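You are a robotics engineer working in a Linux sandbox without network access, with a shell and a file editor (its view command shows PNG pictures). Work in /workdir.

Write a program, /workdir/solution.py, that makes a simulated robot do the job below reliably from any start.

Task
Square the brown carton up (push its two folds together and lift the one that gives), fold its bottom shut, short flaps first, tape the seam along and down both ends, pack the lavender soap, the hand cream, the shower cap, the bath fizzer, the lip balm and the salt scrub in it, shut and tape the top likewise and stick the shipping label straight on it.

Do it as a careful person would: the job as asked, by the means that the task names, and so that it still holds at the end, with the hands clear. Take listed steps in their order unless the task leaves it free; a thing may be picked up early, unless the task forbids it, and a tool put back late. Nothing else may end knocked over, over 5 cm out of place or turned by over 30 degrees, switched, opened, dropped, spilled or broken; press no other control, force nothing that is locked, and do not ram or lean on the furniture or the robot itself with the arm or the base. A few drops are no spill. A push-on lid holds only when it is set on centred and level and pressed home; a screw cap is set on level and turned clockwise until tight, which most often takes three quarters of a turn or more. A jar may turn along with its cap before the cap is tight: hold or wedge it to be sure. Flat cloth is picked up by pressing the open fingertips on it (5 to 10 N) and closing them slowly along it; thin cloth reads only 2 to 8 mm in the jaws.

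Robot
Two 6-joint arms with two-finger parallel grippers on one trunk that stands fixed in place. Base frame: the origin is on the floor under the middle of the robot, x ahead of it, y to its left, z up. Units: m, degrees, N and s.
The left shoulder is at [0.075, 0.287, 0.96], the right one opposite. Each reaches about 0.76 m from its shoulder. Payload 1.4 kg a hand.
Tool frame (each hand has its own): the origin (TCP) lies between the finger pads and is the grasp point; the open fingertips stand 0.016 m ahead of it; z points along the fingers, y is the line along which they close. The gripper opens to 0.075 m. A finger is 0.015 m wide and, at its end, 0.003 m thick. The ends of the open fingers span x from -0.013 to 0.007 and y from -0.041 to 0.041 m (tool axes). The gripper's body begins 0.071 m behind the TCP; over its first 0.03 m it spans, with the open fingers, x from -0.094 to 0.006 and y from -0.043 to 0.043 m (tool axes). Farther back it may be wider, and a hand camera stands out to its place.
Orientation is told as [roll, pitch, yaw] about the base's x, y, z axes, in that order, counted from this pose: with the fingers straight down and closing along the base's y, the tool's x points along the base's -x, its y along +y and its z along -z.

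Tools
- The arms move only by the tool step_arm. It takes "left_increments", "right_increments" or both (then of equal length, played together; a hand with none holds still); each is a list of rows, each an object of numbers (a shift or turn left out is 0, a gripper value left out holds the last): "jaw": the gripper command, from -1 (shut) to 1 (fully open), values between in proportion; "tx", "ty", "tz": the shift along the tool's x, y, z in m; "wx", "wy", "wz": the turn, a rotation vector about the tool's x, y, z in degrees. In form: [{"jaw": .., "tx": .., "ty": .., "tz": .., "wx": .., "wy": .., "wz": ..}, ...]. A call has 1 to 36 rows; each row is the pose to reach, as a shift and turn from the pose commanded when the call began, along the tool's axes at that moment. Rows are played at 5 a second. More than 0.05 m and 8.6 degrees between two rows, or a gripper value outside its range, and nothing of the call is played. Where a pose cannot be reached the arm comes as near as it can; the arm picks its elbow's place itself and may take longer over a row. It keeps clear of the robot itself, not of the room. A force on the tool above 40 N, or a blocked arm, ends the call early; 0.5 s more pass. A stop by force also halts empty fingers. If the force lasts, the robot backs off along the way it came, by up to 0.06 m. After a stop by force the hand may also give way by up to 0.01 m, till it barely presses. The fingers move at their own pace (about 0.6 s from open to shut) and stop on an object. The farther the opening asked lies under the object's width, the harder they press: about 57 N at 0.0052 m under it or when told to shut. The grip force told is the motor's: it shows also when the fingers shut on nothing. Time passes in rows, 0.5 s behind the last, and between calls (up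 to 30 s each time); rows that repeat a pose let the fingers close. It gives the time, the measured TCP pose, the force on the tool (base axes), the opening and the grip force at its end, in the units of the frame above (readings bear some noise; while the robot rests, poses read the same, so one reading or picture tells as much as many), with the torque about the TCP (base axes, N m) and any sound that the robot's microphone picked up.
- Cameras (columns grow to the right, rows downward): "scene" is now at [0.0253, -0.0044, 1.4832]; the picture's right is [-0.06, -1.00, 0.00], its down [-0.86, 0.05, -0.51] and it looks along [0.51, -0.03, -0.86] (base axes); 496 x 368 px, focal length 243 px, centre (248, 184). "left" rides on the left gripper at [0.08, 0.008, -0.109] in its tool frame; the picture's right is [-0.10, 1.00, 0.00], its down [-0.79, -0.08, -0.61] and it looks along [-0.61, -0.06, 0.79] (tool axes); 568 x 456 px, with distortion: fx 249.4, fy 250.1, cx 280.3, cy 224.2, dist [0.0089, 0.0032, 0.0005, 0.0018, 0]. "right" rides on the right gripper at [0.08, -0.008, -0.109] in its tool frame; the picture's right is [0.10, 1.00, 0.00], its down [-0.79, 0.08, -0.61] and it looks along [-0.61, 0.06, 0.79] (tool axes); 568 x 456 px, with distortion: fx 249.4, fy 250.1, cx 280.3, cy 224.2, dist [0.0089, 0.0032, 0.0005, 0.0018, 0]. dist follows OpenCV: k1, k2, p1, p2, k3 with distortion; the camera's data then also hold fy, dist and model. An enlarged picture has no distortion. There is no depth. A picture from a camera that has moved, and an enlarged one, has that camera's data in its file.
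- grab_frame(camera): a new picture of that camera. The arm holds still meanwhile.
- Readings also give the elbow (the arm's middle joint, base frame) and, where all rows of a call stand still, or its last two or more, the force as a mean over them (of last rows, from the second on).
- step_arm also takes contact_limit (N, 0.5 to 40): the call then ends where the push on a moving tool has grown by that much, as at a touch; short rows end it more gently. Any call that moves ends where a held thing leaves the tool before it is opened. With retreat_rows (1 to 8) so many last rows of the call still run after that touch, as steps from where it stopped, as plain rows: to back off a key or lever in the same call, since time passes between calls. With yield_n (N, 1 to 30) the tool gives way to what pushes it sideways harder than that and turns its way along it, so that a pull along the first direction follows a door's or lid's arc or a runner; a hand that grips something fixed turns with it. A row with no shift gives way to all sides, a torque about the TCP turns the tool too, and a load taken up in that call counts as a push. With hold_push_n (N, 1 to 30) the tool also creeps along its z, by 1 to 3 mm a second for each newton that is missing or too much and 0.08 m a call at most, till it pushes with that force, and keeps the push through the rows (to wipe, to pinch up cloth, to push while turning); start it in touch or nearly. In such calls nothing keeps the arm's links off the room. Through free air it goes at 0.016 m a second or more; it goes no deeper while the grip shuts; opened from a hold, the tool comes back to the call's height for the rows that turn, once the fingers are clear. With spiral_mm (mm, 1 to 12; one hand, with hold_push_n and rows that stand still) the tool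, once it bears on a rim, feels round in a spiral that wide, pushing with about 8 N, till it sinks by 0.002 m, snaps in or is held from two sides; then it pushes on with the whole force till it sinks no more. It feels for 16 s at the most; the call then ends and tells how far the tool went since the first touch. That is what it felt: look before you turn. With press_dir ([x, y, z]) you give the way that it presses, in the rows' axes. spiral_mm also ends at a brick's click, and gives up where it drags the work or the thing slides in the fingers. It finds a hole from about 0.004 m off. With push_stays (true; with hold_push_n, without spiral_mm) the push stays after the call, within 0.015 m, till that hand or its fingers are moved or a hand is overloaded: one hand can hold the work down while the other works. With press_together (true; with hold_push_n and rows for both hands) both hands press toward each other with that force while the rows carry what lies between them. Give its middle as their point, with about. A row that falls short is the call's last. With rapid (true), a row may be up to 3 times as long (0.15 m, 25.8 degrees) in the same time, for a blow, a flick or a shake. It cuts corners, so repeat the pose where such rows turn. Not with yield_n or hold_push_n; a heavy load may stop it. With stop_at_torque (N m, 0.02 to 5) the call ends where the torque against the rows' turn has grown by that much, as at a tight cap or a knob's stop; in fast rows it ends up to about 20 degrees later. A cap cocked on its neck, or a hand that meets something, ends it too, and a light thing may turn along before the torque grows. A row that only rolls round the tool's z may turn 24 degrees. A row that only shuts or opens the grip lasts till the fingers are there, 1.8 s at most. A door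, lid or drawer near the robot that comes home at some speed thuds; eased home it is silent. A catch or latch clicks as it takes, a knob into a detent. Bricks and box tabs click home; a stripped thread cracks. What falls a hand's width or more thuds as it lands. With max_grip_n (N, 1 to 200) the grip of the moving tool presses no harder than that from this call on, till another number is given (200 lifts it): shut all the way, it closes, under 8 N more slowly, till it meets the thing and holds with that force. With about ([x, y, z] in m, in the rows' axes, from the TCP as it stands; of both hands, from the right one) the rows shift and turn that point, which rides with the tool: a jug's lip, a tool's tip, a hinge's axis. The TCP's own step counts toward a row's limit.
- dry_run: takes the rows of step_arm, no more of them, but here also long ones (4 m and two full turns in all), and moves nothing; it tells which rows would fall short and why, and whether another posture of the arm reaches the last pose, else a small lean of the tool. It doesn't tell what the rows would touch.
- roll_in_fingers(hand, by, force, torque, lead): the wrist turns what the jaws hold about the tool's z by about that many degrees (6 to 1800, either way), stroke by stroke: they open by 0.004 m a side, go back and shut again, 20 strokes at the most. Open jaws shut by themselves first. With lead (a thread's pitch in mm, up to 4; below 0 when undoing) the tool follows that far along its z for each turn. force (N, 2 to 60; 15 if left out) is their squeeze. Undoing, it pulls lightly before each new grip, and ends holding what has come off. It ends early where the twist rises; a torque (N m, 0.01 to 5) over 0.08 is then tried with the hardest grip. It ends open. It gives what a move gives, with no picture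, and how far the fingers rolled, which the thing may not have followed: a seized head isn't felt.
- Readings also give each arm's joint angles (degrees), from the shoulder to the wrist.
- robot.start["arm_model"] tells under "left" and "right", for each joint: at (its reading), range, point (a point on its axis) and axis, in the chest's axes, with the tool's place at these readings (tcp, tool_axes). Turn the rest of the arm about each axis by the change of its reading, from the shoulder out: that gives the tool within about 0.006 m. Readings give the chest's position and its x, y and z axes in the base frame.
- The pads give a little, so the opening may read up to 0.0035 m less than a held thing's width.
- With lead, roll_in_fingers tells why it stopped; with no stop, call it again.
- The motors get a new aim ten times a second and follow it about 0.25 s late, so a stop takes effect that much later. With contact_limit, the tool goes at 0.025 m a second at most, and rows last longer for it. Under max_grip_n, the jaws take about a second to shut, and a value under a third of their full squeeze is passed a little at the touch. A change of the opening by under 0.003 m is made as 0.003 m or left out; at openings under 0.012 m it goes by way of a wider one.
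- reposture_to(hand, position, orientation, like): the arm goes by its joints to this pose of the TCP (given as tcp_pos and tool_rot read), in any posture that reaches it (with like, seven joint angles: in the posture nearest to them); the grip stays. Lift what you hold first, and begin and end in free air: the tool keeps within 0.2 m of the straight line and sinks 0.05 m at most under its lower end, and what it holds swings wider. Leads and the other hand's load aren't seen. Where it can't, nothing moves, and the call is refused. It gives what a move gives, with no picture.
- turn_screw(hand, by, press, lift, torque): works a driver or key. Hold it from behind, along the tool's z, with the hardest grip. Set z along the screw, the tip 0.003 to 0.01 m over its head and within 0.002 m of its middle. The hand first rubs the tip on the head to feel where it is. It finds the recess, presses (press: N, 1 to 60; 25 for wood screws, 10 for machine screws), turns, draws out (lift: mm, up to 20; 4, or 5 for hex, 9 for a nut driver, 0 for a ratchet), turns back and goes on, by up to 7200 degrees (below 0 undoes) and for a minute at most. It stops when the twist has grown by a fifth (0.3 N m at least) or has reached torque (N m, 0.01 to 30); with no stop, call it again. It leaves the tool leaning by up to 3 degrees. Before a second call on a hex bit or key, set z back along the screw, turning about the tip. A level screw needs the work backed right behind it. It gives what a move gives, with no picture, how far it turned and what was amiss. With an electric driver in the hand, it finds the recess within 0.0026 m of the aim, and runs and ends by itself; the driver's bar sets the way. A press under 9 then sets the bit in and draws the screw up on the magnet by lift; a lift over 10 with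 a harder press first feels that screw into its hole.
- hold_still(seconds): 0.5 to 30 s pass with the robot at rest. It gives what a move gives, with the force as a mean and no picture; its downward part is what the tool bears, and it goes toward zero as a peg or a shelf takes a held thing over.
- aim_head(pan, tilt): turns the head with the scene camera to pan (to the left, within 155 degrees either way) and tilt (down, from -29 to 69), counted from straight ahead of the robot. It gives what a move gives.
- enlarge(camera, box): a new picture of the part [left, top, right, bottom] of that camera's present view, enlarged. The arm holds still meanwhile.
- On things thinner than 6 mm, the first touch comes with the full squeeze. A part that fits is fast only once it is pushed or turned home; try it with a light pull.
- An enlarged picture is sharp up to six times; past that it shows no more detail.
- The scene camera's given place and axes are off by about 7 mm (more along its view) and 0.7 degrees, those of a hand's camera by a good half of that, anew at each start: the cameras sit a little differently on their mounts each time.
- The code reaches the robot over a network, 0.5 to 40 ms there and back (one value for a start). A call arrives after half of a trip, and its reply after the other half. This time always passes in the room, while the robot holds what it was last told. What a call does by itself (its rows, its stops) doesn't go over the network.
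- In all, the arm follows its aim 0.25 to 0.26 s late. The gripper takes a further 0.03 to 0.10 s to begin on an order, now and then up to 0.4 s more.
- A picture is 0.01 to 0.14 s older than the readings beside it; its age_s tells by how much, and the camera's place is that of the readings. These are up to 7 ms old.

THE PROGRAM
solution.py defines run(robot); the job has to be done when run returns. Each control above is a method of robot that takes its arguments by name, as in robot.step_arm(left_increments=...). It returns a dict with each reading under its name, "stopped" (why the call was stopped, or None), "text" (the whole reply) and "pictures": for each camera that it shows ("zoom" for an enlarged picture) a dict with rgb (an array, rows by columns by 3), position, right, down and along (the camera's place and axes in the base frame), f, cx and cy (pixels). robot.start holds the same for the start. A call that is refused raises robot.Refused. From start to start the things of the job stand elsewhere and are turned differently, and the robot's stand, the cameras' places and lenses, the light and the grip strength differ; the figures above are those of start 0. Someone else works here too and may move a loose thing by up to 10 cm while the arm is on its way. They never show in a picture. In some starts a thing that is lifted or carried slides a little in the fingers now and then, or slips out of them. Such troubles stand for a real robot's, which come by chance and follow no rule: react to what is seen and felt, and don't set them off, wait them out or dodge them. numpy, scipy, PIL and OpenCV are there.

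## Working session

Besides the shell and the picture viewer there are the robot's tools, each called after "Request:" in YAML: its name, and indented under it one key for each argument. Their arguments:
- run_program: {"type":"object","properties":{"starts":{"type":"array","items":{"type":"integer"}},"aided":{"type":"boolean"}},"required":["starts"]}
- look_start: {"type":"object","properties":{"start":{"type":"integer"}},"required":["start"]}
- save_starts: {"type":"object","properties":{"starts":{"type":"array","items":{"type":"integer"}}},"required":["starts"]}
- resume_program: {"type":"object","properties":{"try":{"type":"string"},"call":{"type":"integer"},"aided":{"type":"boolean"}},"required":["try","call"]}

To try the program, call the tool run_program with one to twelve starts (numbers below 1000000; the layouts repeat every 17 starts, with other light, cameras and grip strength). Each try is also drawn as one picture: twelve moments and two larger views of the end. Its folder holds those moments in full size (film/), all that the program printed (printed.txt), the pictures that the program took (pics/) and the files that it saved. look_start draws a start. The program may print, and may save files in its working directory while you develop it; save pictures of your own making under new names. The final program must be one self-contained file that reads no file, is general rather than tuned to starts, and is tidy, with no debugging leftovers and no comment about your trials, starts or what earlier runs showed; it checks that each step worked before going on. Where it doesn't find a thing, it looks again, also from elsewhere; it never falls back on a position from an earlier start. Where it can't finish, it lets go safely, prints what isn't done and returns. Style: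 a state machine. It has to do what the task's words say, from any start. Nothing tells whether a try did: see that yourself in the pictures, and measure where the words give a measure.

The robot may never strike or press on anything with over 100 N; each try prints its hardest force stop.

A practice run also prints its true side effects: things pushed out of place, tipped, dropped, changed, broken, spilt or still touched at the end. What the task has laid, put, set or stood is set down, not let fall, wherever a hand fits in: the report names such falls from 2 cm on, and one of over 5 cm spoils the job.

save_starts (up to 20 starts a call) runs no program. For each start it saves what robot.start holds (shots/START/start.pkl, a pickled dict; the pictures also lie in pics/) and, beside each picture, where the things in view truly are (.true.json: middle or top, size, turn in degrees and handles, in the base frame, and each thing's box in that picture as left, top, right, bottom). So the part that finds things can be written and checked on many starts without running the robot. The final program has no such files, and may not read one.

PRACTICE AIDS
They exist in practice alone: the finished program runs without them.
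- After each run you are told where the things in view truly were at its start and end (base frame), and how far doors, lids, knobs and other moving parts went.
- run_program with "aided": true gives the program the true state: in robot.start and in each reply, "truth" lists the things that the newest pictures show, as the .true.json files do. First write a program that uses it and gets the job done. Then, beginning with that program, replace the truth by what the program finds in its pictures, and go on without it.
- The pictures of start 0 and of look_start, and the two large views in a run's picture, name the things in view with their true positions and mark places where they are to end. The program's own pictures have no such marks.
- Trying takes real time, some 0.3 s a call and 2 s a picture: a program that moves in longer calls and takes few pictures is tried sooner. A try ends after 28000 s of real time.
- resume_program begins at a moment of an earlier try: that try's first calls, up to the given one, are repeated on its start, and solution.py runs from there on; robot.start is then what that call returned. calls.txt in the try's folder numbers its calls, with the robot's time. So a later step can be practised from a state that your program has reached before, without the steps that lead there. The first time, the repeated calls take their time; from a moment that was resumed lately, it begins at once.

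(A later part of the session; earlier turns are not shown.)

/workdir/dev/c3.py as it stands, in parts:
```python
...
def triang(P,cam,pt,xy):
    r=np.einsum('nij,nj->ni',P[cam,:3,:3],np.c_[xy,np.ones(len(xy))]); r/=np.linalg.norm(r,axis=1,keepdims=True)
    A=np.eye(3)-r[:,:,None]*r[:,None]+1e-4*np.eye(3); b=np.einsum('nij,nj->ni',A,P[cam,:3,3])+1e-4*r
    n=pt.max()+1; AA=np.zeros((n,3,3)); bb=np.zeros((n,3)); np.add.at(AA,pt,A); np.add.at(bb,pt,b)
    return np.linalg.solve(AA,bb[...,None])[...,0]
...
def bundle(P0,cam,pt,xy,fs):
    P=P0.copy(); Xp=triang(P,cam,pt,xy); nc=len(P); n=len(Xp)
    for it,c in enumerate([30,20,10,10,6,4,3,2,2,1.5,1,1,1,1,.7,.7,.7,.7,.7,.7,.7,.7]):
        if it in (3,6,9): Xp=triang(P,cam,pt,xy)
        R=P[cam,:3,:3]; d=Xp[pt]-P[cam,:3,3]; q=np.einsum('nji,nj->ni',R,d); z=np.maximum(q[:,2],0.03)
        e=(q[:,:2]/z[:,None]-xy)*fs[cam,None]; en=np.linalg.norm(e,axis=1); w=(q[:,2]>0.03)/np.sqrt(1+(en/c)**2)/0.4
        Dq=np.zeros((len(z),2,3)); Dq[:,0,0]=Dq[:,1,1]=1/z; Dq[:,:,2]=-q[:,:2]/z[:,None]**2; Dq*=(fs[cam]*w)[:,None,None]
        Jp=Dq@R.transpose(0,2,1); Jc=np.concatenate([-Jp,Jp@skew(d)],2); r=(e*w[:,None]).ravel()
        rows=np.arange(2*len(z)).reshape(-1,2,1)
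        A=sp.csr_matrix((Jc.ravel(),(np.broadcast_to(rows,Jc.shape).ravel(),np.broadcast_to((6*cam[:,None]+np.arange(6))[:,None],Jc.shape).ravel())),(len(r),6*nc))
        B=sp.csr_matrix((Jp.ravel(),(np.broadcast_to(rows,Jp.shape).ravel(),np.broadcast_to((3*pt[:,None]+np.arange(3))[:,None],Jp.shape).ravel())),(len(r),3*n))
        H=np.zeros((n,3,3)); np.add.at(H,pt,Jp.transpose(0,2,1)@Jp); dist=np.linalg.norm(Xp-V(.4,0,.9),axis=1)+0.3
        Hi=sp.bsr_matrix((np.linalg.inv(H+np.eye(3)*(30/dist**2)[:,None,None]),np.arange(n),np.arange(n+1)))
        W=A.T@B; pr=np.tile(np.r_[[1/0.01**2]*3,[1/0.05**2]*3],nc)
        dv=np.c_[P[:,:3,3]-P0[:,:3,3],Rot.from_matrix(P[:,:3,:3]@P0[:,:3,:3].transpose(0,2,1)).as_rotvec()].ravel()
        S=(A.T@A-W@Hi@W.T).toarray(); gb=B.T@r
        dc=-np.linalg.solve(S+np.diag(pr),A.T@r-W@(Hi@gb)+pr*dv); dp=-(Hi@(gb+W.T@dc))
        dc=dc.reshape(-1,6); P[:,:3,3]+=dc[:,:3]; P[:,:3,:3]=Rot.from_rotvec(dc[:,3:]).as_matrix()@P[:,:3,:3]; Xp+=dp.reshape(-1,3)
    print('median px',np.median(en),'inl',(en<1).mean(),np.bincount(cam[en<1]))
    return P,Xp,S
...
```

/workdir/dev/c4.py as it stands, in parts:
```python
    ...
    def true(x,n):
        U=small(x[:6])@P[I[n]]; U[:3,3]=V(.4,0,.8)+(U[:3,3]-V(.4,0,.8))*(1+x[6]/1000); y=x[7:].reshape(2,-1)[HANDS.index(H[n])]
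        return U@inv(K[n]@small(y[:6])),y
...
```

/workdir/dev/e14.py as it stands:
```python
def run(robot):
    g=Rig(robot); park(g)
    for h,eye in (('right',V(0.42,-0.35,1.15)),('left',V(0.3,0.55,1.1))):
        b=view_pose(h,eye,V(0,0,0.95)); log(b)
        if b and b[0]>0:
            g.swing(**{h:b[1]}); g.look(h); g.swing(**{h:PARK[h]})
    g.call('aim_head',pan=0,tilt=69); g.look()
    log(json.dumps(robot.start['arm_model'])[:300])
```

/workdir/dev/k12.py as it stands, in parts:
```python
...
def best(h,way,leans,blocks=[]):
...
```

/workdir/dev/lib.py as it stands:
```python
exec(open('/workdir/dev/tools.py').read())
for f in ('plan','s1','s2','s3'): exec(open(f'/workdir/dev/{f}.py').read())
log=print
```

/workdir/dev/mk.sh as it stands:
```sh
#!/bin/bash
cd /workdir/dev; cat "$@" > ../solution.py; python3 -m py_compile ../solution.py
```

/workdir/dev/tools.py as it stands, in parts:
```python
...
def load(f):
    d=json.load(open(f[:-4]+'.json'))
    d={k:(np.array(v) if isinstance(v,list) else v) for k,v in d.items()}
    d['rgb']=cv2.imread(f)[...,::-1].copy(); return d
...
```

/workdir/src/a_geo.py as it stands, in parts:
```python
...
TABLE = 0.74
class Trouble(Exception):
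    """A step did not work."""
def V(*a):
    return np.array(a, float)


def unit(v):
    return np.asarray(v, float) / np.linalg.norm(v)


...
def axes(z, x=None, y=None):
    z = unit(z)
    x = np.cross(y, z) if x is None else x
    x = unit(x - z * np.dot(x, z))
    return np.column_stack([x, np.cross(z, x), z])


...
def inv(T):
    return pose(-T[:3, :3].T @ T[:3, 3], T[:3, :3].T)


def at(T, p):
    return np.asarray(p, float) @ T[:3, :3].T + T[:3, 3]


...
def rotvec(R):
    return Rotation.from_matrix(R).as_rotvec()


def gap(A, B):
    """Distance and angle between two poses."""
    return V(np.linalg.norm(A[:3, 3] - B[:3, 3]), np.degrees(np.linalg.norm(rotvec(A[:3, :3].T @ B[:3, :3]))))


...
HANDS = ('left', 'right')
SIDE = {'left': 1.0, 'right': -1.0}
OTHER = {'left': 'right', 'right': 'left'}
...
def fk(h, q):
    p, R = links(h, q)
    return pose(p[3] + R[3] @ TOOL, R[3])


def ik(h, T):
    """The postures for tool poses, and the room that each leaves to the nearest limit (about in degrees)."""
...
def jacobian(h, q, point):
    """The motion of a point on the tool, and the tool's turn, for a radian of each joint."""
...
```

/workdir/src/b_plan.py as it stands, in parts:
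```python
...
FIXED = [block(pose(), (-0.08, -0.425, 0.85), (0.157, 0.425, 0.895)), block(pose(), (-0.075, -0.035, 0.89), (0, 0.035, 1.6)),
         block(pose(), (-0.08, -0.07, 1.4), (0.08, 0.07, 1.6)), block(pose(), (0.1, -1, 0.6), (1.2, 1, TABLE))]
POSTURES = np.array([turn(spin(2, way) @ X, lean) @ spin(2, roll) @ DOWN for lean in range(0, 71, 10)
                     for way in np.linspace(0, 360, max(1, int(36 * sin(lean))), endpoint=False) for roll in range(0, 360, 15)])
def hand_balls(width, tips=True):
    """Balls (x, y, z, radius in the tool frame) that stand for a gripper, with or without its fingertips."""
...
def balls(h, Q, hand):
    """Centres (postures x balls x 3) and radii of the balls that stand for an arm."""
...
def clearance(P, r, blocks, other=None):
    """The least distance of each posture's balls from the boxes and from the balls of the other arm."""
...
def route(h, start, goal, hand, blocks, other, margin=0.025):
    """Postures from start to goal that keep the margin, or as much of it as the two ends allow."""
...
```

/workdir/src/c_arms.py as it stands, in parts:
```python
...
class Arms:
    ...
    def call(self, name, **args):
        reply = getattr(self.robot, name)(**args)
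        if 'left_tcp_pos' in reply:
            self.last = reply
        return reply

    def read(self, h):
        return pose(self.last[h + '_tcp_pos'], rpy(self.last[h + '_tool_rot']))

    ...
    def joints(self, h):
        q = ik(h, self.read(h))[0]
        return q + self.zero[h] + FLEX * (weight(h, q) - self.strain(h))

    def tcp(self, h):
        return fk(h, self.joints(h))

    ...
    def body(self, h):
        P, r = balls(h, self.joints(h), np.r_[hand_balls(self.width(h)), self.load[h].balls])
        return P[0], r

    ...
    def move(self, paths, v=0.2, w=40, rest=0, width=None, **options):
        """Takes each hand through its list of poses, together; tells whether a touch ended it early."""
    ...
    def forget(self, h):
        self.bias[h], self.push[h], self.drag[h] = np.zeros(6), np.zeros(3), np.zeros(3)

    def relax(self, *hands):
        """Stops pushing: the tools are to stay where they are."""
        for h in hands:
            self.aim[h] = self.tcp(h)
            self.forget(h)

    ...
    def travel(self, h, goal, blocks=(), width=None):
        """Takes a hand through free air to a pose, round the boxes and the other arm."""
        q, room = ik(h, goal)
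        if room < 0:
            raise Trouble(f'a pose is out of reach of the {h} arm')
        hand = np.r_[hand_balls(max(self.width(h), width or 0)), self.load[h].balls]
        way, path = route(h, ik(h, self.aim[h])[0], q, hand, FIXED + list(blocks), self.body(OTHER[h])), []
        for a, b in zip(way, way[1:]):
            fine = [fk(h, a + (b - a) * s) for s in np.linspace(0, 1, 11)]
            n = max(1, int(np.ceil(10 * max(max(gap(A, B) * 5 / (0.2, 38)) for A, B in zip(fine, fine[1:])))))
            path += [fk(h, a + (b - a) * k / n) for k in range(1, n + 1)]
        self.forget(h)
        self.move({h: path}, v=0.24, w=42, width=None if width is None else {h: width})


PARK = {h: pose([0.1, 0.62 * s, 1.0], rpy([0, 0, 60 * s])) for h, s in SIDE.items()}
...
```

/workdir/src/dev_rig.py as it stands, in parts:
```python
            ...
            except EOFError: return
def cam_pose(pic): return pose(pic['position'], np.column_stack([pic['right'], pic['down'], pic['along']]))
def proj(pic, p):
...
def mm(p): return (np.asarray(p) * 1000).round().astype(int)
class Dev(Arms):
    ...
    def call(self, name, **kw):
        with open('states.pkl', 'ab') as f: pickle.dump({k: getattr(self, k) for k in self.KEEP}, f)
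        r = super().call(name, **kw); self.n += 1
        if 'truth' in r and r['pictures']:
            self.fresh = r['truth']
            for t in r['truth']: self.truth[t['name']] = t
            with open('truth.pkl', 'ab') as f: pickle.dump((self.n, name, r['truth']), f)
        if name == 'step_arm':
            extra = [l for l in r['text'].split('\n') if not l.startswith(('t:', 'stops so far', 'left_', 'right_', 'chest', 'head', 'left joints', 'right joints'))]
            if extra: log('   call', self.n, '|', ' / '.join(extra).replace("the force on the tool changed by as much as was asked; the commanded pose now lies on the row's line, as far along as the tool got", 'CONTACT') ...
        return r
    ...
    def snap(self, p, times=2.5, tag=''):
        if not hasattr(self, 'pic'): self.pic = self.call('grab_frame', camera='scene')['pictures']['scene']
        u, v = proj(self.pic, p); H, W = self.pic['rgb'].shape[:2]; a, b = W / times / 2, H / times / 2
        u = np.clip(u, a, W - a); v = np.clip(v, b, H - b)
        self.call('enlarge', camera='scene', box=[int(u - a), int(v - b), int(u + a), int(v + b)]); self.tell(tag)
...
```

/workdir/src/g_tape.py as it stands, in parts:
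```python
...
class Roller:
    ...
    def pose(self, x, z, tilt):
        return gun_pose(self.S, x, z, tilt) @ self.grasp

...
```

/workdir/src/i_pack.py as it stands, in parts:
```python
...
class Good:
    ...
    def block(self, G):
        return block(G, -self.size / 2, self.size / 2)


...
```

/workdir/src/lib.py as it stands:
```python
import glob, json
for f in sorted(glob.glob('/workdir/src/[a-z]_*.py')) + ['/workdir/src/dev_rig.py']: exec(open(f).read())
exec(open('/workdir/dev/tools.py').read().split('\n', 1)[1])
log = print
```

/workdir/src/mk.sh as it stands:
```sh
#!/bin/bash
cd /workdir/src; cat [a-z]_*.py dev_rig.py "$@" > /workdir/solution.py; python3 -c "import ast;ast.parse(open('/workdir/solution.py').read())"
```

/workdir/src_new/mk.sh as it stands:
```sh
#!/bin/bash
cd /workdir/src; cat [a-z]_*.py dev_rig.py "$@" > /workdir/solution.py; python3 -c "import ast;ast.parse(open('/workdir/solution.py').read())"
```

View /workdir/pics/m.png

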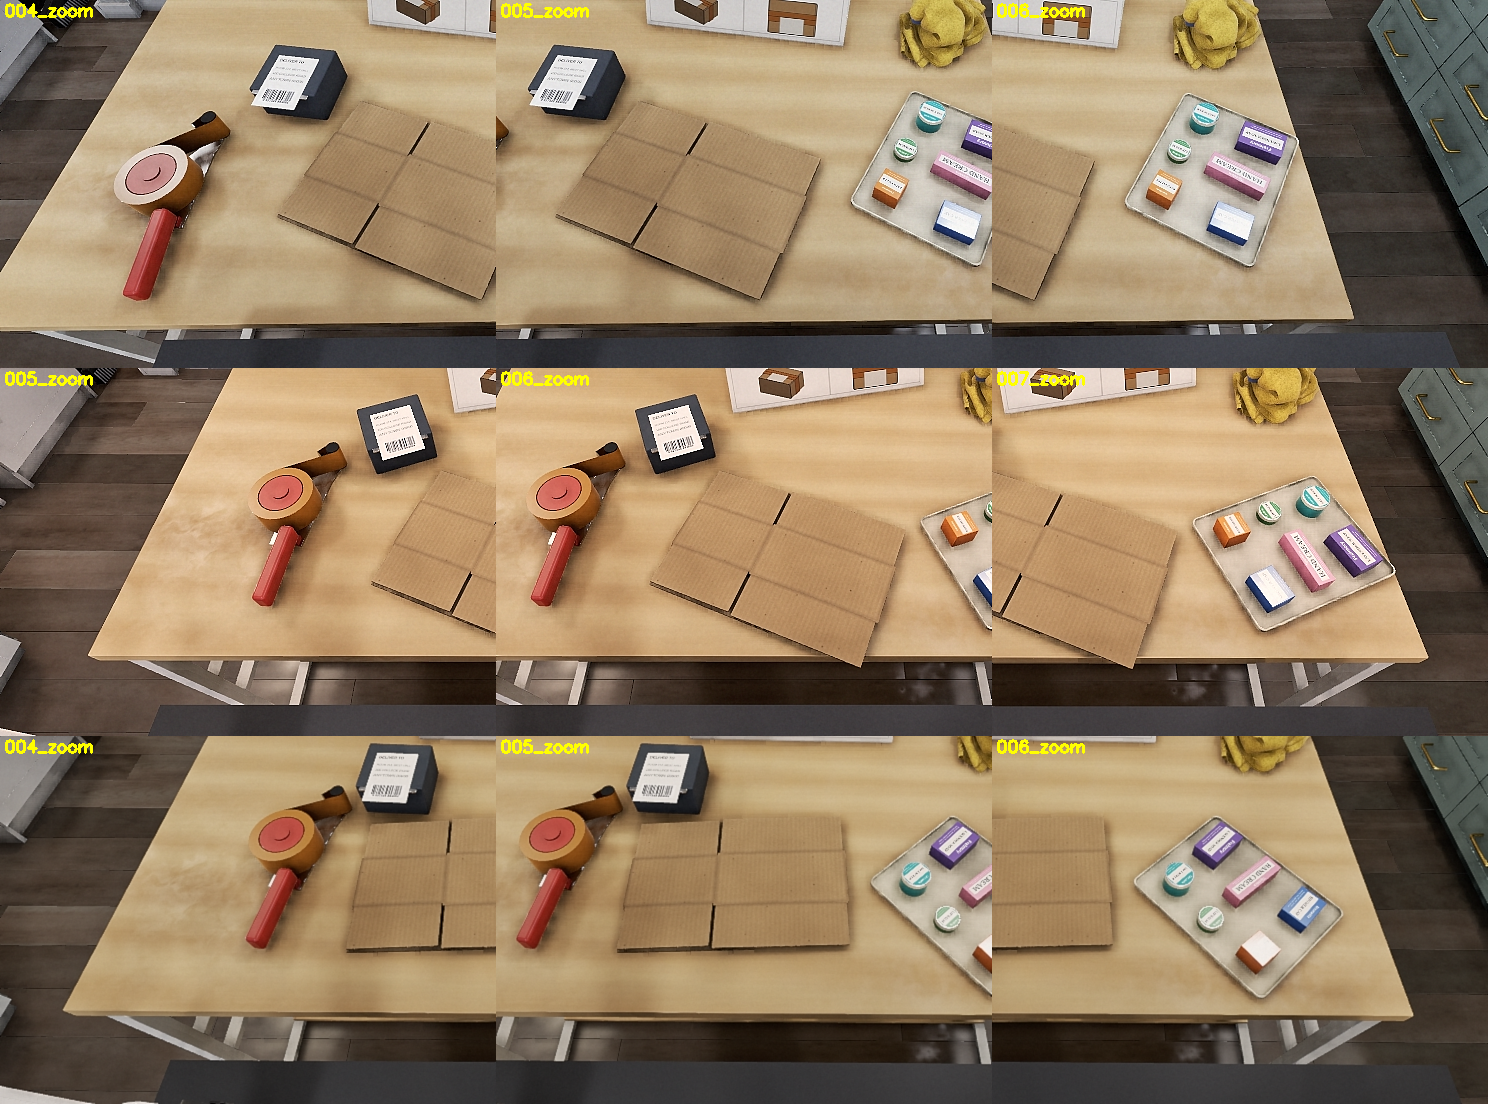

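```bash
cd /workdir; cat > dev/d1.py <<'E'
exec(open('/workdir/src/lib.py').read())
rng=np.random.default_rng(1)
def K(h):
    s=SIDE[h]; return pose([.08,.008*s,-.109],axes([-.61,-.06*s,.79],x=V(-.1*s,1,0)))
low=[block(np.eye(4),(0.1,-1,0.6),(1.2,1,0.83)),block(np.eye(4),(0.64,-1,0.6),(1.2,1,1.05))]
hb=hand_balls(.075); C=[]
while len(C)<3000:
    T=pose([rng.uniform(.2,.56),rng.uniform(-.1,0.5),rng.uniform(.87,1.15)],POSTURES[rng.integers(len(POSTURES))])
    q,room=ik('left',T); q=q.round()
    if room<9 or clearance(*balls('left',q,hb),FIXED+low)[0]<0.045: continue
    k=T@K('left'); d=k[:3,:3]@unit(V(0,-0.35,1))
    if d[2]>-0.4 or k[2,3]<.95: continue
    hit=k[:3,3]+d*(0.74-k[2,3])/d[2]
    if not(0.38<hit[0]<0.75 and -0.25<hit[1]<0.3): continue
    C.append(q)
C=np.array(C)
def skew(v): return np.cross(np.eye(3),v)
def rows(h,q,tool=False):
    T=fk(h,q); k=T if tool else T@K(h); p=k[:3,3]; J=np.zeros((6,31)); o=7+12*(h=='right')
    J[:,o:o+6]=jacobian(h,q,p)
    J[:3,:3]=np.eye(3); J[:3,3:6]=-skew(p-V(.4,0,.8)); J[3:,3:6]=np.eye(3); J[:3,6]=p-V(.4,0,.8)
    if not tool: J[:3,o+6:o+9]=k[:3,:3]; J[3:,o+9:o+12]=k[:3,:3]
    return J
w=1/np.r_[[.001]*3,[np.radians(.15)]*3]
I=np.array([sum((rows(h,q)*w[:,None]).T@(rows(h,q)*w[:,None]) for h in HANDS) for q in C])
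P0=np.diag(1/np.r_[[1]*7,np.tile(np.r_[[.05]*6,[.004]*3,[.008]*3],2)]**2)
W=[]
while len(W)<200:
    T=pose([rng.uniform(.28,.55),rng.uniform(-.1,0.5),rng.uniform(.75,1.0)],POSTURES[rng.integers(len(POSTURES))]); q,room=ik('left',T)
    if room>5: W.append(q)
G=sum(rows(h,q,True)[:3].T@rows(h,q,True)[:3] for q in W for h in HANDS)/400
G[2,2]+=1
def val(M): return np.sqrt((np.linalg.inv(M)*G).sum((-1,-2)))*1000
for n in (10,12,14):
    sel=list(rng.choice(len(C),n))
    for it in range(3):
        for i in range(n):
            v=val(P0+sum(I[j] for k,j in enumerate(sel) if k!=i)+I)
            near=np.array([np.abs(C-C[j]).max(1) for k,j in enumerate(sel) if k!=i]).min(0)
            sel[i]=(v+(near<35)).argmin()
    print(n,val(P0+I[sel].sum(0)), 'random',val(P0+I[rng.choice(len(C),n)].sum(0)), np.sqrt(np.diag(np.linalg.inv(P0+I[sel].sum(0))))[:7]*1000)
    if n==12: Q=C[sel]
print(Q); print(np.array([fk('left',q)[:3,3] for q in Q]))
pickle.dump(Q,open('/tmp/Q.pkl','wb'))
E
python3 dev/d1.py
```

```text
10 1.040483022321114 random 1.851004947558567 [0.4747 0.6591 0.4864 0.6608 0.8151 1.2829 1.1061]
12 0.9584836926230017 random 1.424654042365351 [0.4178 0.5835 0.4548 0.6473 0.7898 1.1846 1.0198]
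14 0.8959579820131641 random 1.3936278509322984 [0.3857 0.5327 0.4369 0.6091 0.7592 1.084  0.9608]
[[  11.  -39.  101.   78.   94.   39.]
 [  -3.    1.  156.  -35.   40.   86.]
 [ -66.   15.  124.   77.   38.   96.]
 [ -22.  -64.  127.   67.   50.  102.]
 [  79.  -59.  122.   78.  125.  -99.]
 [  35.   20.  108.   60.  119.  -98.]
 [  -8.   35.   91.   77.   33.  -35.]
 [  69.   -3.  151.  -29.  136.  -79.]
 [  60.    2.  112.   76.  129.  108.]
 [ -34.   -6.  146.   -9.   49. -105.]
 [  23.   35.   58.   79.   61.  -95.]
 [  53.   42.   87.   47.  160.  -99.]]
[[0.2251 0.2516 1.1259]
 [0.3666 0.1602 0.9412]
 [0.2916 0.4318 0.952 ]
 [0.2169 0.2126 1.1358]
 [0.2089 0.2202 1.121 ]
 [0.3892 0.2144 0.9073]
 [0.3737 0.2171 0.9239]
 [0.3149 0.0536 0.9635]
 [0.248  0.1187 0.9506]
 [0.4139 0.4458 0.9329]
 [0.4637 0.0827 0.9855]
 [0.4602 0.0532 0.9593]]
```

```bash
cd /workdir; cat > dev/d2.py <<'E'
exec(open('/workdir/src/lib.py').read())
Q=pickle.load(open('/tmp/Q.pkl','rb')); rng=np.random.default_rng(0)
Q=np.r_[[ik('left',PARK['left'])[0]],Q]; n=len(Q)
low=[block(np.eye(4),(0.1,-1,0.6),(1.2,1,0.83)),block(np.eye(4),(0.64,-1,0.6),(1.2,1,1.05))]; hb=hand_balls(.075)
s=np.linspace(0,1,13)[:,None]; cost=np.zeros((n,n)); B={}
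for i in range(n):
    for j in range(n):
        P=Q[i]+(Q[j]-Q[i])*s; F=[fk('left',q) for q in P]
        cost[i,j]=12*max(max(gap(a,b)/(.24,42)) for a,b in zip(F,F[1:])); B[i,j]=balls('left',P,hb)
        if clearance(*B[i,j],FIXED+low).min()<.035: cost[i,j]+=50
from functools import lru_cache
@lru_cache(None)
def apart(i,j,k,l):
    (A,r),(C,_)=B[i,j],B[k,l]; C=C*(1,-1,1)
    return min((np.linalg.norm(a[:,None]-c,axis=-1)-r-r[:,None]).min() for a,c in zip(A,C))
def val(a,b):
    a=[0,*a,0]; b=[0,*b,0]
    return sum(max(cost[a[i],a[i+1]],cost[b[i],b[i+1]])+300*max(0,.06-apart(a[i],a[i+1],b[i],b[i+1])) for i in range(n))
o=[list(range(1,n)),list(range(1,n))[::-1]]; v=val(*o); best=(v,o)
for it in range(12000):
    p=[list(x) for x in o]; k=rng.integers(2); i,j=sorted(rng.choice(n-1,2,replace=False))
    if rng.random()<.5: p[k][i:j+1]=p[k][i:j+1][::-1]
    else: p[k].insert(rng.integers(n-1),p[k].pop(i))
    w=val(*p)
    if w<v-np.log(rng.random())*1.5*(1-it/12000): o,v=p,w
    if v<best[0]: best=(v,o)
v,(a,b)=best; print(v); A=[0,*a,0]; Bb=[0,*b,0]; print([round(apart(A[i],A[i+1],Bb[i],Bb[i+1]),3) for i in range(n)])
print(Q[a].astype(int).tolist()); print([a.index(x) for x in b])
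E
time python3 dev/d2.py
```

```text
38.96631462222021
[np.float64(0.289), np.float64(0.289), np.float64(0.299), np.float64(0.299), np.float64(0.078), np.float64(0.07), np.float64(0.075), np.float64(0.127), np.float64(0.168), np.float64(0.122), np.float64(0.061), np.float64(0.243), np.float64(0.55)]
[[-3, 1, 156, -35, 40, 86], [-22, -64, 127, 67, 50, 102], [-66, 15, 124, 77, 38, 96], [-8, 35, 91, 77, 33, -35], [11, -39, 101, 78, 94, 39], [60, 2, 112, 76, 129, 108], [35, 20, 108, 60, 119, -98], [79, -59, 122, 78, 125, -99], [53, 42, 87, 47, 160, -99], [69, -3, 151, -29, 136, -79], [23, 35, 58, 79, 61, -95], [-34, -6, 146, -9, 49, -105]]
[0, 1, 5, 7, 8, 6, 4, 9, 11, 10, 3, 2]
real	0m10.590s
user	0m10.748s
sys	0m0.028s
```

```bash
cd /workdir/src; python3 - <<'E'
s=open('c_arms.py').read()
a=s.index("        way, path = route("); b=s.index("PARK = ")
s=s[:a]+'''        way = route(h, ik(h, self.aim[h])[0], q, hand, FIXED + list(blocks), self.body(OTHER[h]))
        self.swing({h: way}, width=None if width is None else {h: width})

    def swing(self, ways, **options):
        """Takes arms by their joints through lists of postures, together."""
        paths, shares = {h: [] for h in ways}, np.linspace(0, 1, 11)
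        for k in range(1, min(map(len, ways.values()))):
            fine = [[fk(h, Q[k - 1] + (Q[k] - Q[k - 1]) * s) for s in shares] for h, Q in ways.items()]
            n = max(1, int(np.ceil(10 * max(max(gap(A, B) * 5 / (0.21, 38)) for F in fine for A, B in zip(F, F[1:])))))
            for h, Q in ways.items():
                paths[h] += [fk(h, Q[k - 1] + (Q[k] - Q[k - 1]) * i / n) for i in range(1, n + 1)]
        for h in ways:
            self.forget(h)
        self.move(paths, v=0.245, w=42.5, **options)


'''+s[b:]
s=s.replace("""

ASIDE =""","ASIDE =")+"\n\n"
open('c_arms.py','w').write(s)
E
cat > e_eyes.py <<'E'
# ------------------------------------------------------------------- sight

class View:
    """A picture freed of distortion, the camera's pose, and the balls that stand for the arms in it."""

    def __init__(self, picture, T, arms):
        self.T, self.eye, self.arms = T, T[:3, 3], arms
        self.f, self.c = V(picture['f'], picture.get('fy', picture['f'])), V(picture['cx'], picture['cy']) - 0.5
        self.rgb, self.fields = np.ascontiguousarray(picture['rgb'], np.uint8), {}
        if 'dist' in picture:
            K = np.array([[self.f[0], 0, self.c[0]], [0, self.f[1], self.c[1]], [0, 0, 1]])
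            maps = cv2.initUndistortRectifyMap(K, V(*picture['dist']), None, K, self.rgb.shape[1::-1], cv2.CV_32FC1)
            self.rgb = cv2.remap(self.rgb, *maps, cv2.INTER_CUBIC, borderMode=cv2.BORDER_REPLICATE)

    def pixel(self, P):
        d = (P - self.eye) @ self.T[:3, :3]
        return d[..., :2] / np.maximum(d[..., 2:], 0.01) * self.f + self.c

    def ray(self, uv):
        return np.c_[(uv - self.c) / self.f, np.ones(len(uv))] @ self.T[:3, :3].T

    def shows(self, P, margin=0.007):
        """Which points lie in the picture and not behind an arm."""
        (O, r), d, uv = self.arms, P - self.eye, self.pixel(P)
        far, apart = np.linalg.norm(d, axis=1, keepdims=True), np.linalg.norm(O - self.eye, axis=1)
        t = d / far @ (O - self.eye).T
        behind = (apart ** 2 - t * t < (r + margin) ** 2) & (t > 0) & (t < far + r) & (apart > r + 0.03)
        return ~behind.any(1) & np.all((uv > 3) & (uv < V(*self.rgb.shape[1::-1]) - 4), 1)

    def features(self):
        keys, signs = cv2.SIFT_create(1500, contrastThreshold=0.02).detectAndCompute(cv2.cvtColor(self.rgb, cv2.COLOR_RGB2GRAY), None)
        uv = np.array([k.pt for k in keys]) - 0.25
        ok = self.shows(self.eye + 3 * self.ray(uv), 0.012)
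        return (uv[ok] - self.c) / self.f, np.sqrt(signs[ok] / signs[ok].sum(1, keepdims=True))


def given_pose(picture):
    R = np.column_stack([picture['right'], picture['down'], picture['along']])
    return pose(picture['position'], Rotation.from_matrix(R).as_matrix())


def nudge(v):
    return pose(v[:3], Rotation.from_rotvec(v[3:]).as_matrix())


def differ(A, B):
    """Shifts and turns from the poses B to the poses A."""
    return np.c_[A[:, :3, 3] - B[:, :3, 3], rotvec(A[:, :3, :3] @ B[:, :3, :3].transpose(0, 2, 1))].ravel()


def find_tracks(views):
    """Spots that show in three pictures or more: for each sighting its picture, its spot and its direction."""
    found = [view.features() for view in views]
    first, pairs = np.cumsum([0] + [len(xy) for xy, _ in found]), []
    for i, j in zip(*np.triu_indices(len(views), 1)):
        alike = found[i][1] @ found[j][1].T
        a, b = np.arange(len(alike)), alike.argmax(1)
        best, mutual = alike[a, b], alike.argmax(0)[b] == a
        alike[a, b] = 0
        u, v = (np.c_[found[k][0][n], np.ones(len(a))] @ views[k].T[:3, :3].T for k, n in ((i, a), (j, b)))
        across = np.cross(views[j].eye - views[i].eye + 1e-6, u)
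        off = np.abs((across * v).sum(1)) / np.linalg.norm(across, axis=1) / np.linalg.norm(v, axis=1)
        ok = mutual & (1 - best < 0.6 * (1 - alike.max(1))) & (off < 0.2)
        if ok.sum() >= 12:
            agree = cv2.findEssentialMat(found[i][0][a[ok]], found[j][0][b[ok]], np.eye(3), cv2.RANSAC, 0.99, 0.004, 300)[1]
            if agree is not None and agree.sum() >= 12:
                pairs.append(np.c_[first[i] + a[ok], first[j] + b[ok]][agree[:, 0] > 0])
    if len(pairs) < len(views):
        raise Trouble('the pictures have too little in common')
    pairs = np.concatenate(pairs)
    spot = connected_components(sparse.coo_matrix((np.ones(len(pairs)), pairs.T), (first[-1],) * 2), directed=False)[1]
    picture = np.repeat(np.arange(len(views)), np.diff(first))
    count, distinct = np.bincount(spot), np.bincount(np.unique(np.c_[spot, picture], axis=0)[:, 0])
    ok = ((count >= 3) & (count <= distinct * 1.2))[spot]
    return picture[ok], np.unique(spot[ok], return_inverse=True)[1], np.concatenate([xy for xy, _ in found])[ok]


def triangulate(P, spot, xy):
    ray = np.einsum('nij,nj->ni', P[:, :3, :3], np.c_[xy, np.ones(len(xy))])
    ray /= np.linalg.norm(ray, axis=1, keepdims=True)
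    across = 1.0001 * np.eye(3) - ray[:, :, None] * ray[:, None]
    A, b = np.zeros((spot.max() + 1, 3, 3)), np.zeros((spot.max() + 1, 3, 1))
    np.add.at(A, spot, across)
    np.add.at(b, spot, across @ P[:, :3, 3:] + 1e-4 * ray[..., None])
    return np.linalg.solve(A, b)[..., 0]


def adjust(model, spread, camera, spot, xy):
    """Bundle adjustment: the errors x, of the given spread, for which the camera poses model(x) explain the sightings."""
    x = np.zeros(len(spread))
    P = model(x)
    J = np.array([differ(model(1e-4 * e), P) / 1e-4 for e in np.eye(len(x))]).T
    tie, n = np.diag(np.tile([0.0008 ** -2] * 3 + [0.002 ** -2] * 3, len(P))), spot.max() + 1

    def spread_out(D, index):
        return sparse.bsr_matrix((D, index, np.arange(len(D) + 1))).tocsr()

    for k, tolerance in enumerate((30, 20, 10, 10, 6, 4, 3, 2, 2, 1.5, 1, 1, 1, 0.7, 0.7, 0.7, 0.7, 0.7)):
        if k in (0, 3, 6, 9):
            points = triangulate(P[camera], spot, xy)
        R, d = P[camera, :3, :3], points[spot] - P[camera, :3, 3]
        q = np.einsum('nji,nj->ni', R, d)
        depth = np.maximum(q[:, 2:], 0.03)
        miss = np.linalg.norm(q[:, :2] / depth - xy, axis=1) * 250
        w = 600 * (q[:, 2] > 0.03) / np.hypot(1, miss / tolerance)
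        D = np.concatenate([np.tile(np.eye(2), (len(q), 1, 1)), -(q[:, :2] / depth)[..., None]], 2) * (w / depth[:, 0])[:, None, None]
        D, r = D @ R.transpose(0, 2, 1), ((q[:, :2] / depth - xy) * w[:, None]).ravel()
        A, B = spread_out(np.concatenate([-D, np.cross(D, d[:, None])], 2), camera), spread_out(D, spot)
        A.resize(len(r), 6 * len(P))
        H = np.eye(3) * (30 / (np.linalg.norm(points - V(0.4, 0, 0.9), axis=1) + 0.3) ** 2)[:, None, None]
        np.add.at(H, spot, D.transpose(0, 2, 1) @ D)
        H, W, e = spread_out(np.linalg.inv(H), np.arange(n)), A.T @ B, tie @ differ(P, model(x))
        normal = np.block([[(A.T @ A - W @ H @ W.T).toarray() + tie, -tie @ J], [-J.T @ tie, J.T @ tie @ J + np.diag(spread ** -2)]])
        step = -np.linalg.solve(normal, np.r_[A.T @ r - W @ (H @ (B.T @ r)) + e, x / spread ** 2 - J.T @ e])
        moves, x = step[:-len(x)], x + step[-len(x):]
        points -= (H @ (B.T @ r + W.T @ moves)).reshape(-1, 3)
        P = np.array([pose(T[:3, 3] + v[:3], nudge(v)[:3, :3] @ T[:3, :3]) for T, v in zip(P, moves.reshape(-1, 6))])
    log('   adjust', len(xy), 'median', np.median(miss).round(2), np.bincount(camera[miss < 1]), 'rest', (differ(P, model(x)).reshape(-1, 6).std(0) * 1000).round(1))  # dev
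    if np.median(miss) > 1:
        raise Trouble('the pictures do not agree with one another')
    return x


# Postures, far apart, from which a hand's camera sees the table, and the order in which each arm takes them.
TOUR = V((-3, 1, 156, -35, 40, 86), (-22, -64, 127, 67, 50, 102), (-66, 15, 124, 77, 38, 96), (-8, 35, 91, 77, 33, -35),
         (11, -39, 101, 78, 94, 39), (60, 2, 112, 76, 129, 108), (35, 20, 108, 60, 119, -98), (79, -59, 122, 78, 125, -99),
         (53, 42, 87, 47, 160, -99), (69, -3, 151, -29, 136, -79), (23, 35, 58, 79, 61, -95), (-34, -6, 146, -9, 49, -105))
ORDER = {'left': range(12), 'right': (0, 1, 5, 7, 8, 6, 4, 9, 11, 10, 3, 2)}
ON_TABLE = [block(pose(), (0.1, -1, 0.6), (1.2, 1, 0.83)), block(pose(), (0.64, -1, 0.6), (1.2, 1, 1.05))]


class Eyes:
    """The three cameras. The head keeps still, so that what is found out about its pose stays true."""

    def __init__(self, g):
        self.g, self.mount = g, {}
        g.call('aim_head', pan=0, tilt=55)
        picture = g.call('grab_frame', camera='scene')['pictures']['scene']
        self.whole = View(picture, given_pose(picture), self.arms())

    def arms(self):
        return tuple(np.concatenate(parts) for parts in zip(*map(self.g.body, HANDS)))

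    def head(self, point, radius):
        """An enlarged picture of what lies within the radius of a point."""
        whole, size = self.whole, V(*self.whole.rgb.shape[1::-1])
        half = size / 2 * np.clip(2 * radius * whole.f[0] / ((point - whole.eye) @ whole.T[:3, 2]) / size[1], 0.2, 1)
        middle = np.clip(whole.pixel(point), half, size - half)
        picture = self.g.call('enlarge', camera='scene', box=[int(v) for v in (*(middle - half), *(middle + half))])['pictures']['zoom']
        return View(picture, whole.T, self.arms())

    def hand(self, h):
        picture = self.g.call('grab_frame', camera=h)['pictures'][h]
        mount = self.mount.setdefault(h, inv(self.g.read(h)) @ given_pose(picture))
        return View(picture, self.g.tcp(h) @ mount, self.arms())

    def calibrate(self):
        """Finds how far the joints' readings and the cameras' given poses are off, from pictures of the room."""
        g, shots = self.g, []
        for h in HANDS:
            g.travel(h, PARK[h], ON_TABLE)
        views = [self.head(V(0.5, 0, TABLE), 1)] + [self.head(V(x, y, TABLE), 0.24) for x, y in ((0.42, 0.4), (0.45, -0.3), (0.72, 0))]
        for k in range(len(TOUR)):
            g.swing({h: [ik(h, g.aim[h])[0], TOUR[ORDER[h][k]]] for h in HANDS}, rest=1)
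            views += [self.hand(h) for h in HANDS]
            shots += [(h, g.joints(h)) for h in HANDS]
        g.swing({h: [ik(h, g.aim[h])[0], ik(h, PARK[h])[0]] for h in HANDS})
        pickle.dump((views, shots, self.mount), open('cal.pkl', 'wb'))  # dev
        self.solve(views, shots)

    def solve(self, views, shots):
        def parts(x):
            errors = dict(zip(HANDS, x[6:].reshape(2, 2, 6)))
            return self.whole.T @ nudge(x[:6]), {h: np.degrees(e[0]) for h, e in errors.items()}, {h: self.mount[h] @ nudge(e[1]) for h, e in errors.items()}

        def model(x):
            head, zero, mount = parts(x)
            return np.array([head] + [fk(h, q + zero[h]) @ mount[h] for h, q in shots])

        picture, spot, xy = find_tracks(views)
        arm = [0.02, 0.01, 0.01, 0.04, 0.04, 0.06] + [0.005] * 3 + [0.008] * 3
        x = adjust(model, V(*[0.012] * 3, *[0.015] * 3, *arm, *arm), np.maximum(picture - (len(views) - len(shots) - 1), 0), spot, xy)
        self.whole.T, zero, self.mount = parts(x)
        self.whole.eye = self.whole.T[:3, 3]
        log('   calib head', mm(x[:3]), np.degrees(x[3:6]).round(2), *[f'{h} {zero[h].round(2)} {mm(x[12 + 12 * k:15 + 12 * k])}' for k, h in enumerate(HANDS)])  # dev
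        for h in HANDS:
            self.g.zero[h] = self.g.zero[h] + zero[h]
        self.g.relax(*HANDS)


E
cat > x1.py <<'E'
def trial(g):
    t=time.time(); e=Eyes(g); e.calibrate(); log('took',time.time()-t,time.process_time(),g.last['t'])
    views=[e.head(V(*p,TABLE),r) for p,r in (((.45,0),.5),((.42,.45),.22),((.42,.08),.25),((.43,-.3),.22),((.6,.28),.2),((.8,0),.25))]
    pickle.dump(([v.__dict__ for v in views],g.truth,e.whole.T,e.mount,g.zero),open('survey.pkl','wb'))
E
sed -i "s/pickle.dump((views, shots, self.mount)/pickle.dump(([v.__dict__ for v in views], shots, self.mount)/" e_eyes.py; ./mk.sh x1.py
```

```text
(no output)
```

Request:
run_program:
  starts: [11,0,3,4]
  aided: true

```text
start 11: the program ran to its end; ended at 68 s after 51 calls; force stops 0; side effects: none; picture: runs/070_start11/film.png
truly, at the start (base frame, m): lavender soap middle [0.336, -0.424, 0.758], turned -1.0 degrees; brown carton inside top [0.382, 0.14, 0.818], turned -79.0 degrees; hand cream middle [0.356, -0.34, 0.759], turned -7.0 degrees; shower cap middle [0.342, -0.254, 0.757], turned -1.0 degrees; bath fizzer middle [0.457, -0.262, 0.762], turned -7.0 degrees; lip balm middle [0.459, -0.347, 0.754], turned -4.0 degrees; salt scrub middle [0.441, -0.428, 0.762], turned -4.0 degrees; shipping label middle [0.589, 0.221, 0.815], turned -99.0 degrees; brown carton front bottom flap middle [0.339, 0.132, 0.742], turned to 0.0 degrees (shut 90.0, open 0.0); brown carton back bottom flap middle [0.367, -0.015, 0.751], turned to 0.0 degrees (shut 90.0, open 0.0); brown carton left bottom flap middle [0.336, 0.167, 0.748], turned to 0.0 degrees (shut 90.0, open 0.0); brown carton right bottom flap middle [0.377, -0.049, 0.744], turned to -0.0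 degrees (shut 90.0, open 0.0); gift tray middle [0.391, -0.342, 0.745], turned -4.0 degrees; brown carton back wall middle [0.454, 0.001, 0.751], turned to 178.0 degrees (shut 90.0, open 0.0); brown carton left wall middle [0.419, 0.183, 0.748], turned to 2.0 degrees (shut 90.0, open 0.0); brown carton right wall middle [0.461, -0.034, 0.744], turned to 2.0 degrees (shut 90.0, open 0.0)
truly, at the end (base frame, m): brown carton middle [0.426, 0.148, 0.742], turned -79.0 degrees; lavender soap middle [0.336, -0.424, 0.758], turned -1.0 degrees; brown carton inside top [0.382, 0.14, 0.818], turned -79.0 degrees; hand cream middle [0.356, -0.34, 0.759], turned -7.0 degrees; shower cap middle [0.342, -0.254, 0.757], turned -1.0 degrees; bath fizzer middle [0.457, -0.262, 0.762], turned -7.0 degrees; lip balm middle [0.459, -0.347, 0.754], turned -4.0 degrees; salt scrub middle [0.441, -0.428, 0.762], turned -4.0 degrees; shipping label middle [0.589, 0.221, 0.815], turned -99.0 degrees
truly, parts that move: brown carton front bottom flap turns from 90 (shut) to 0 (open) degrees: 0 at the start, 0 to 0 on the way, 0 at the end; brown carton back bottom flap turns from 90 (shut) to 0 (open) degrees: 0 at the start, 0 to 0 on the way, 0 at the end; brown carton left bottom flap turns from 90 (shut) to 0 (open) degrees: 0 at the start, 0 to 0 on the way, 0 at the end; brown carton right bottom flap turns from 90 (shut) to 0 (open) degrees: -0 at the start, -0 to -0 on the way, -0 at the end; brown carton back wall turns from 90 (shut) to 0 (open) degrees: 178 at the start, 178 to 178 on the way, 178 at the end; brown carton left wall turns from 90 (shut) to 0 (open) degrees: 2 at the start, 2 to 2 on the way, 2 at the end; brown carton right wall turns from 90 (shut) to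 0 (open) degrees: 2 at the start, 2 to 2 on the way, 2 at the end; brown carton back top flap turns from 90 (shut) to 0 (open) degrees: 0 at the start, 0 to 0 on the way, 0 at the end

start 0: the program ran to its end; ended at 67 s after 51 calls; force stops 0; side effects: none; picture: runs/070_start0/film.png
truly, at the start (base frame, m): lavender soap middle [0.606, -0.259, 0.758], turned 125.0 degrees; brown carton inside top [0.436, 0.133, 0.818], turned -69.0 degrees; hand cream middle [0.526, -0.292, 0.759], turned 119.0 degrees; shower cap middle [0.464, -0.354, 0.757], turned 125.0 degrees; bath fizzer middle [0.403, -0.256, 0.762], turned 119.0 degrees; lip balm middle [0.471, -0.204, 0.754], turned 122.0 degrees; salt scrub middle [0.547, -0.172, 0.762], turned 122.0 degrees; brown carton left bottom flap middle [0.386, 0.151, 0.748], turned to 0.0 degrees (shut 90.0, open 0.0); brown carton front bottom flap middle [0.395, 0.117, 0.742], turned to 0.0 degrees (shut 90.0, open 0.0); brown carton back bottom flap middle [0.449, -0.023, 0.751], turned to 0.0 degrees (shut 90.0, open 0.0); brown carton left wall middle [0.465, 0.182, 0.748], turned to 2.0 degrees (shut 90.0, open 0.0); brown carton right bottom flap middle [0.465, -0.054, 0.744], turned to -0.0 degrees (shut 90.0, open 0.0); brown carton back wall middle [0.532, 0.01, 0.751], turned to 178.0 degrees (shut 90.0, open 0.0); brown carton right wall middle [0.545, -0.023, 0.744], turned to 2.0 degrees (shut 90.0, open 0.0); brown carton left top flap middle [0.545, 0.213, 0.748], turned to 0.0 degrees (shut 90.0, open 0.0); gift tray middle [0.507, -0.262, 0.745], turned 122.0 degrees
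truly, at the end (base frame, m): brown carton middle [0.478, 0.149, 0.742], turned -69.0 degrees; lavender soap middle [0.606, -0.259, 0.758], turned 125.0 degrees; brown carton inside top [0.436, 0.133, 0.818], turned -69.0 degrees; hand cream middle [0.526, -0.292, 0.759], turned 119.0 degrees; shower cap middle [0.464, -0.354, 0.757], turned 125.0 degrees; bath fizzer middle [0.403, -0.256, 0.762], turned 119.0 degrees; lip balm middle [0.471, -0.204, 0.754], turned 122.0 degrees; salt scrub middle [0.547, -0.172, 0.762], turned 122.0 degrees; shipping label middle [0.653, 0.327, 0.815], turned -89.0 degrees
truly, parts that move: brown carton left bottom flap turns from 90 (shut) to 0 (open) degrees: 0 at the start, 0 to 0 on the way, 0 at the end; brown carton front bottom flap turns from 90 (shut) to 0 (open) degrees: 0 at the start, 0 to 0 on the way, 0 at the end; brown carton back bottom flap turns from 90 (shut) to 0 (open) degrees: 0 at the start, 0 to 0 on the way, 0 at the end; brown carton left wall turns from 90 (shut) to 0 (open) degrees: 2 at the start, 2 to 2 on the way, 2 at the end; brown carton right bottom flap turns from 90 (shut) to 0 (open) degrees: -0 at the start, -0 to -0 on the way, -0 at the end; brown carton back wall turns from 90 (shut) to 0 (open) degrees: 178 at the start, 178 to 178 on the way, 178 at the end; brown carton right wall turns from 90 (shut) to 0 (open) degrees: 2 at the start, 2 to 2 on the way, 2 at the end; brown carton left top flap turns from 90 (shut) to 0 (open) degrees: 0 at the start, 0 to 0 on the way, 0 at the end

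start 3: the program ran to its end; ended at 68 s after 51 calls; force stops 0; side effects: none; picture: runs/070_start3/film.png
truly, at the start (base frame, m): lavender soap middle [0.388, -0.121, 0.758], turned -168.0 degrees; brown carton inside top [0.351, 0.253, 0.818], turned -79.0 degrees; hand cream middle [0.387, -0.207, 0.759], turned -174.0 degrees; shower cap middle [0.421, -0.288, 0.757], turned -168.0 degrees; bath fizzer middle [0.307, -0.306, 0.762], turned -174.0 degrees; lip balm middle [0.286, -0.224, 0.754], turned -171.0 degrees; salt scrub middle [0.285, -0.141, 0.762], turned -171.0 degrees; shipping label middle [0.543, 0.332, 0.815], turned -82.0 degrees; brown carton back bottom flap middle [0.335, 0.097, 0.751], turned to 0.0 degrees (shut 90.0, open 0.0); gift tray middle [0.353, -0.213, 0.745], turned -171.0 degrees; brown carton right bottom flap middle [0.345, 0.063, 0.744], turned to -0.0 degrees (shut 90.0, open 0.0); brown carton front bottom flap middle [0.307, 0.244, 0.742], turned to 0.0 degrees (shut 90.0, open 0.0); brown carton back wall middle [0.422, 0.113, 0.751], turned to 178.0 degrees (shut 90.0, open 0.0); brown carton left bottom flap middle [0.305, 0.28, 0.748], turned to 0.0 degrees (shut 90.0, open 0.0); brown carton right wall middle [0.429, 0.079, 0.744], turned to 2.0 degrees (shut 90.0, open 0.0); brown carton left wall middle [0.388, 0.295, 0.748], turned to 2.0 degrees (shut 90.0, open 0.0)
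truly, at the end (base frame, m): brown carton middle [0.395, 0.261, 0.742], turned -79.0 degrees; lavender soap middle [0.388, -0.121, 0.758], turned -168.0 degrees; brown carton inside top [0.351, 0.253, 0.818], turned -79.0 degrees; hand cream middle [0.387, -0.207, 0.759], turned -174.0 degrees; shower cap middle [0.421, -0.288, 0.757], turned -168.0 degrees; bath fizzer middle [0.307, -0.306, 0.762], turned -174.0 degrees; lip balm middle [0.286, -0.224, 0.754], turned -171.0 degrees; salt scrub middle [0.285, -0.141, 0.762], turned -171.0 degrees; shipping label middle [0.543, 0.332, 0.815], turned -82.0 degrees; red tape gun middle [0.348, 0.509, 0.769], turned 3.0 degrees
truly, parts that move: brown carton back bottom flap turns from 90 (shut) to 0 (open) degrees: 0 at the start, 0 to 0 on the way, 0 at the end; brown carton right bottom flap turns from 90 (shut) to 0 (open) degrees: -0 at the start, -0 to -0 on the way, -0 at the end; brown carton front bottom flap turns from 90 (shut) to 0 (open) degrees: 0 at the start, 0 to 0 on the way, 0 at the end; brown carton back wall turns from 90 (shut) to 0 (open) degrees: 178 at the start, 178 to 178 on the way, 178 at the end; brown carton left bottom flap turns from 90 (shut) to 0 (open) degrees: 0 at the start, 0 to 0 on the way, 0 at the end; brown carton right wall turns from 90 (shut) to 0 (open) degrees: 2 at the start, 2 to 2 on the way, 2 at the end; brown carton left wall turns from 90 (shut) to 0 (open) degrees: 2 at the start, 2 to 2 on the way, 2 at the end; brown carton back top flap turns from 90 (shut) to 0 (open) degrees: 0 at the start, 0 to 0 on the way, 0 at the end

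start 4: the program ran to its end; ended at 67 s after 51 calls; force stops 0; side effects: none; picture: runs/070_start4/film.png
truly, at the start (base frame, m): lavender soap middle [0.269, -0.281, 0.758], turned -87.0 degrees; brown carton inside top [0.338, 0.045, 0.818], turned -84.0 degrees; hand cream middle [0.354, -0.296, 0.759], turned -93.0 degrees; shower cap middle [0.439, -0.276, 0.757], turned -87.0 degrees; bath fizzer middle [0.439, -0.391, 0.762], turned -93.0 degrees; lip balm middle [0.354, -0.399, 0.754], turned -90.0 degrees; salt scrub middle [0.272, -0.386, 0.762], turned -90.0 degrees; shipping label middle [0.536, 0.187, 0.815], turned -80.0 degrees; gift tray middle [0.354, -0.331, 0.745], turned -90.0 degrees; brown carton front bottom flap middle [0.294, 0.041, 0.742], turned to 0.0 degrees (shut 90.0, open 0.0); brown carton left bottom flap middle [0.294, 0.076, 0.748], turned to 0.0 degrees (shut 90.0, open 0.0); brown carton back bottom flap middle [0.309, -0.108, 0.751], turned to 0.0 degrees (shut 90.0, open 0.0); brown carton left wall middle [0.379, 0.084, 0.748], turned to 2.0 degrees (shut 90.0, open 0.0); brown carton right bottom flap middle [0.316, -0.143, 0.744], turned to -0.0 degrees (shut 90.0, open 0.0); brown carton back wall middle [0.397, -0.1, 0.751], turned to 178.0 degrees (shut 90.0, open 0.0); brown carton right wall middle [0.4, -0.135, 0.744], turned to 2.0 degrees (shut 90.0, open 0.0)
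truly, at the end (base frame, m): lavender soap middle [0.269, -0.281, 0.758], turned -87.0 degrees; brown carton inside top [0.338, 0.045, 0.818], turned -84.0 degrees; hand cream middle [0.354, -0.296, 0.759], turned -93.0 degrees; shower cap middle [0.439, -0.276, 0.757], turned -87.0 degrees; bath fizzer middle [0.439, -0.391, 0.762], turned -93.0 degrees; lip balm middle [0.354, -0.399, 0.754], turned -90.0 degrees; salt scrub middle [0.272, -0.386, 0.762], turned -90.0 degrees; shipping label middle [0.536, 0.187, 0.815], turned -80.0 degrees; gift tray middle [0.354, -0.331, 0.745], turned -90.0 degrees
truly, parts that move: brown carton front bottom flap turns from 90 (shut) to 0 (open) degrees: 0 at the start, 0 to 0 on the way, 0 at the end; brown carton left bottom flap turns from 90 (shut) to 0 (open) degrees: 0 at the start, 0 to 0 on the way, 0 at the end; brown carton back bottom flap turns from 90 (shut) to 0 (open) degrees: 0 at the start, 0 to 0 on the way, 0 at the end; brown carton left wall turns from 90 (shut) to 0 (open) degrees: 2 at the start, 2 to 2 on the way, 2 at the end; brown carton right bottom flap turns from 90 (shut) to 0 (open) degrees: -0 at the start, -0 to -0 on the way, -0 at the end; brown carton back wall turns from 90 (shut) to 0 (open) degrees: 178 at the start, 178 to 178 on the way, 178 at the end; brown carton right wall turns from 90 (shut) to 0 (open) degrees: 2 at the start, 2 to 2 on the way, 2 at the end; brown carton back top flap turns from 90 (shut) to 0 (open) degrees: 0 at the start, 0 to 0 on the way, 0 at the end
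```

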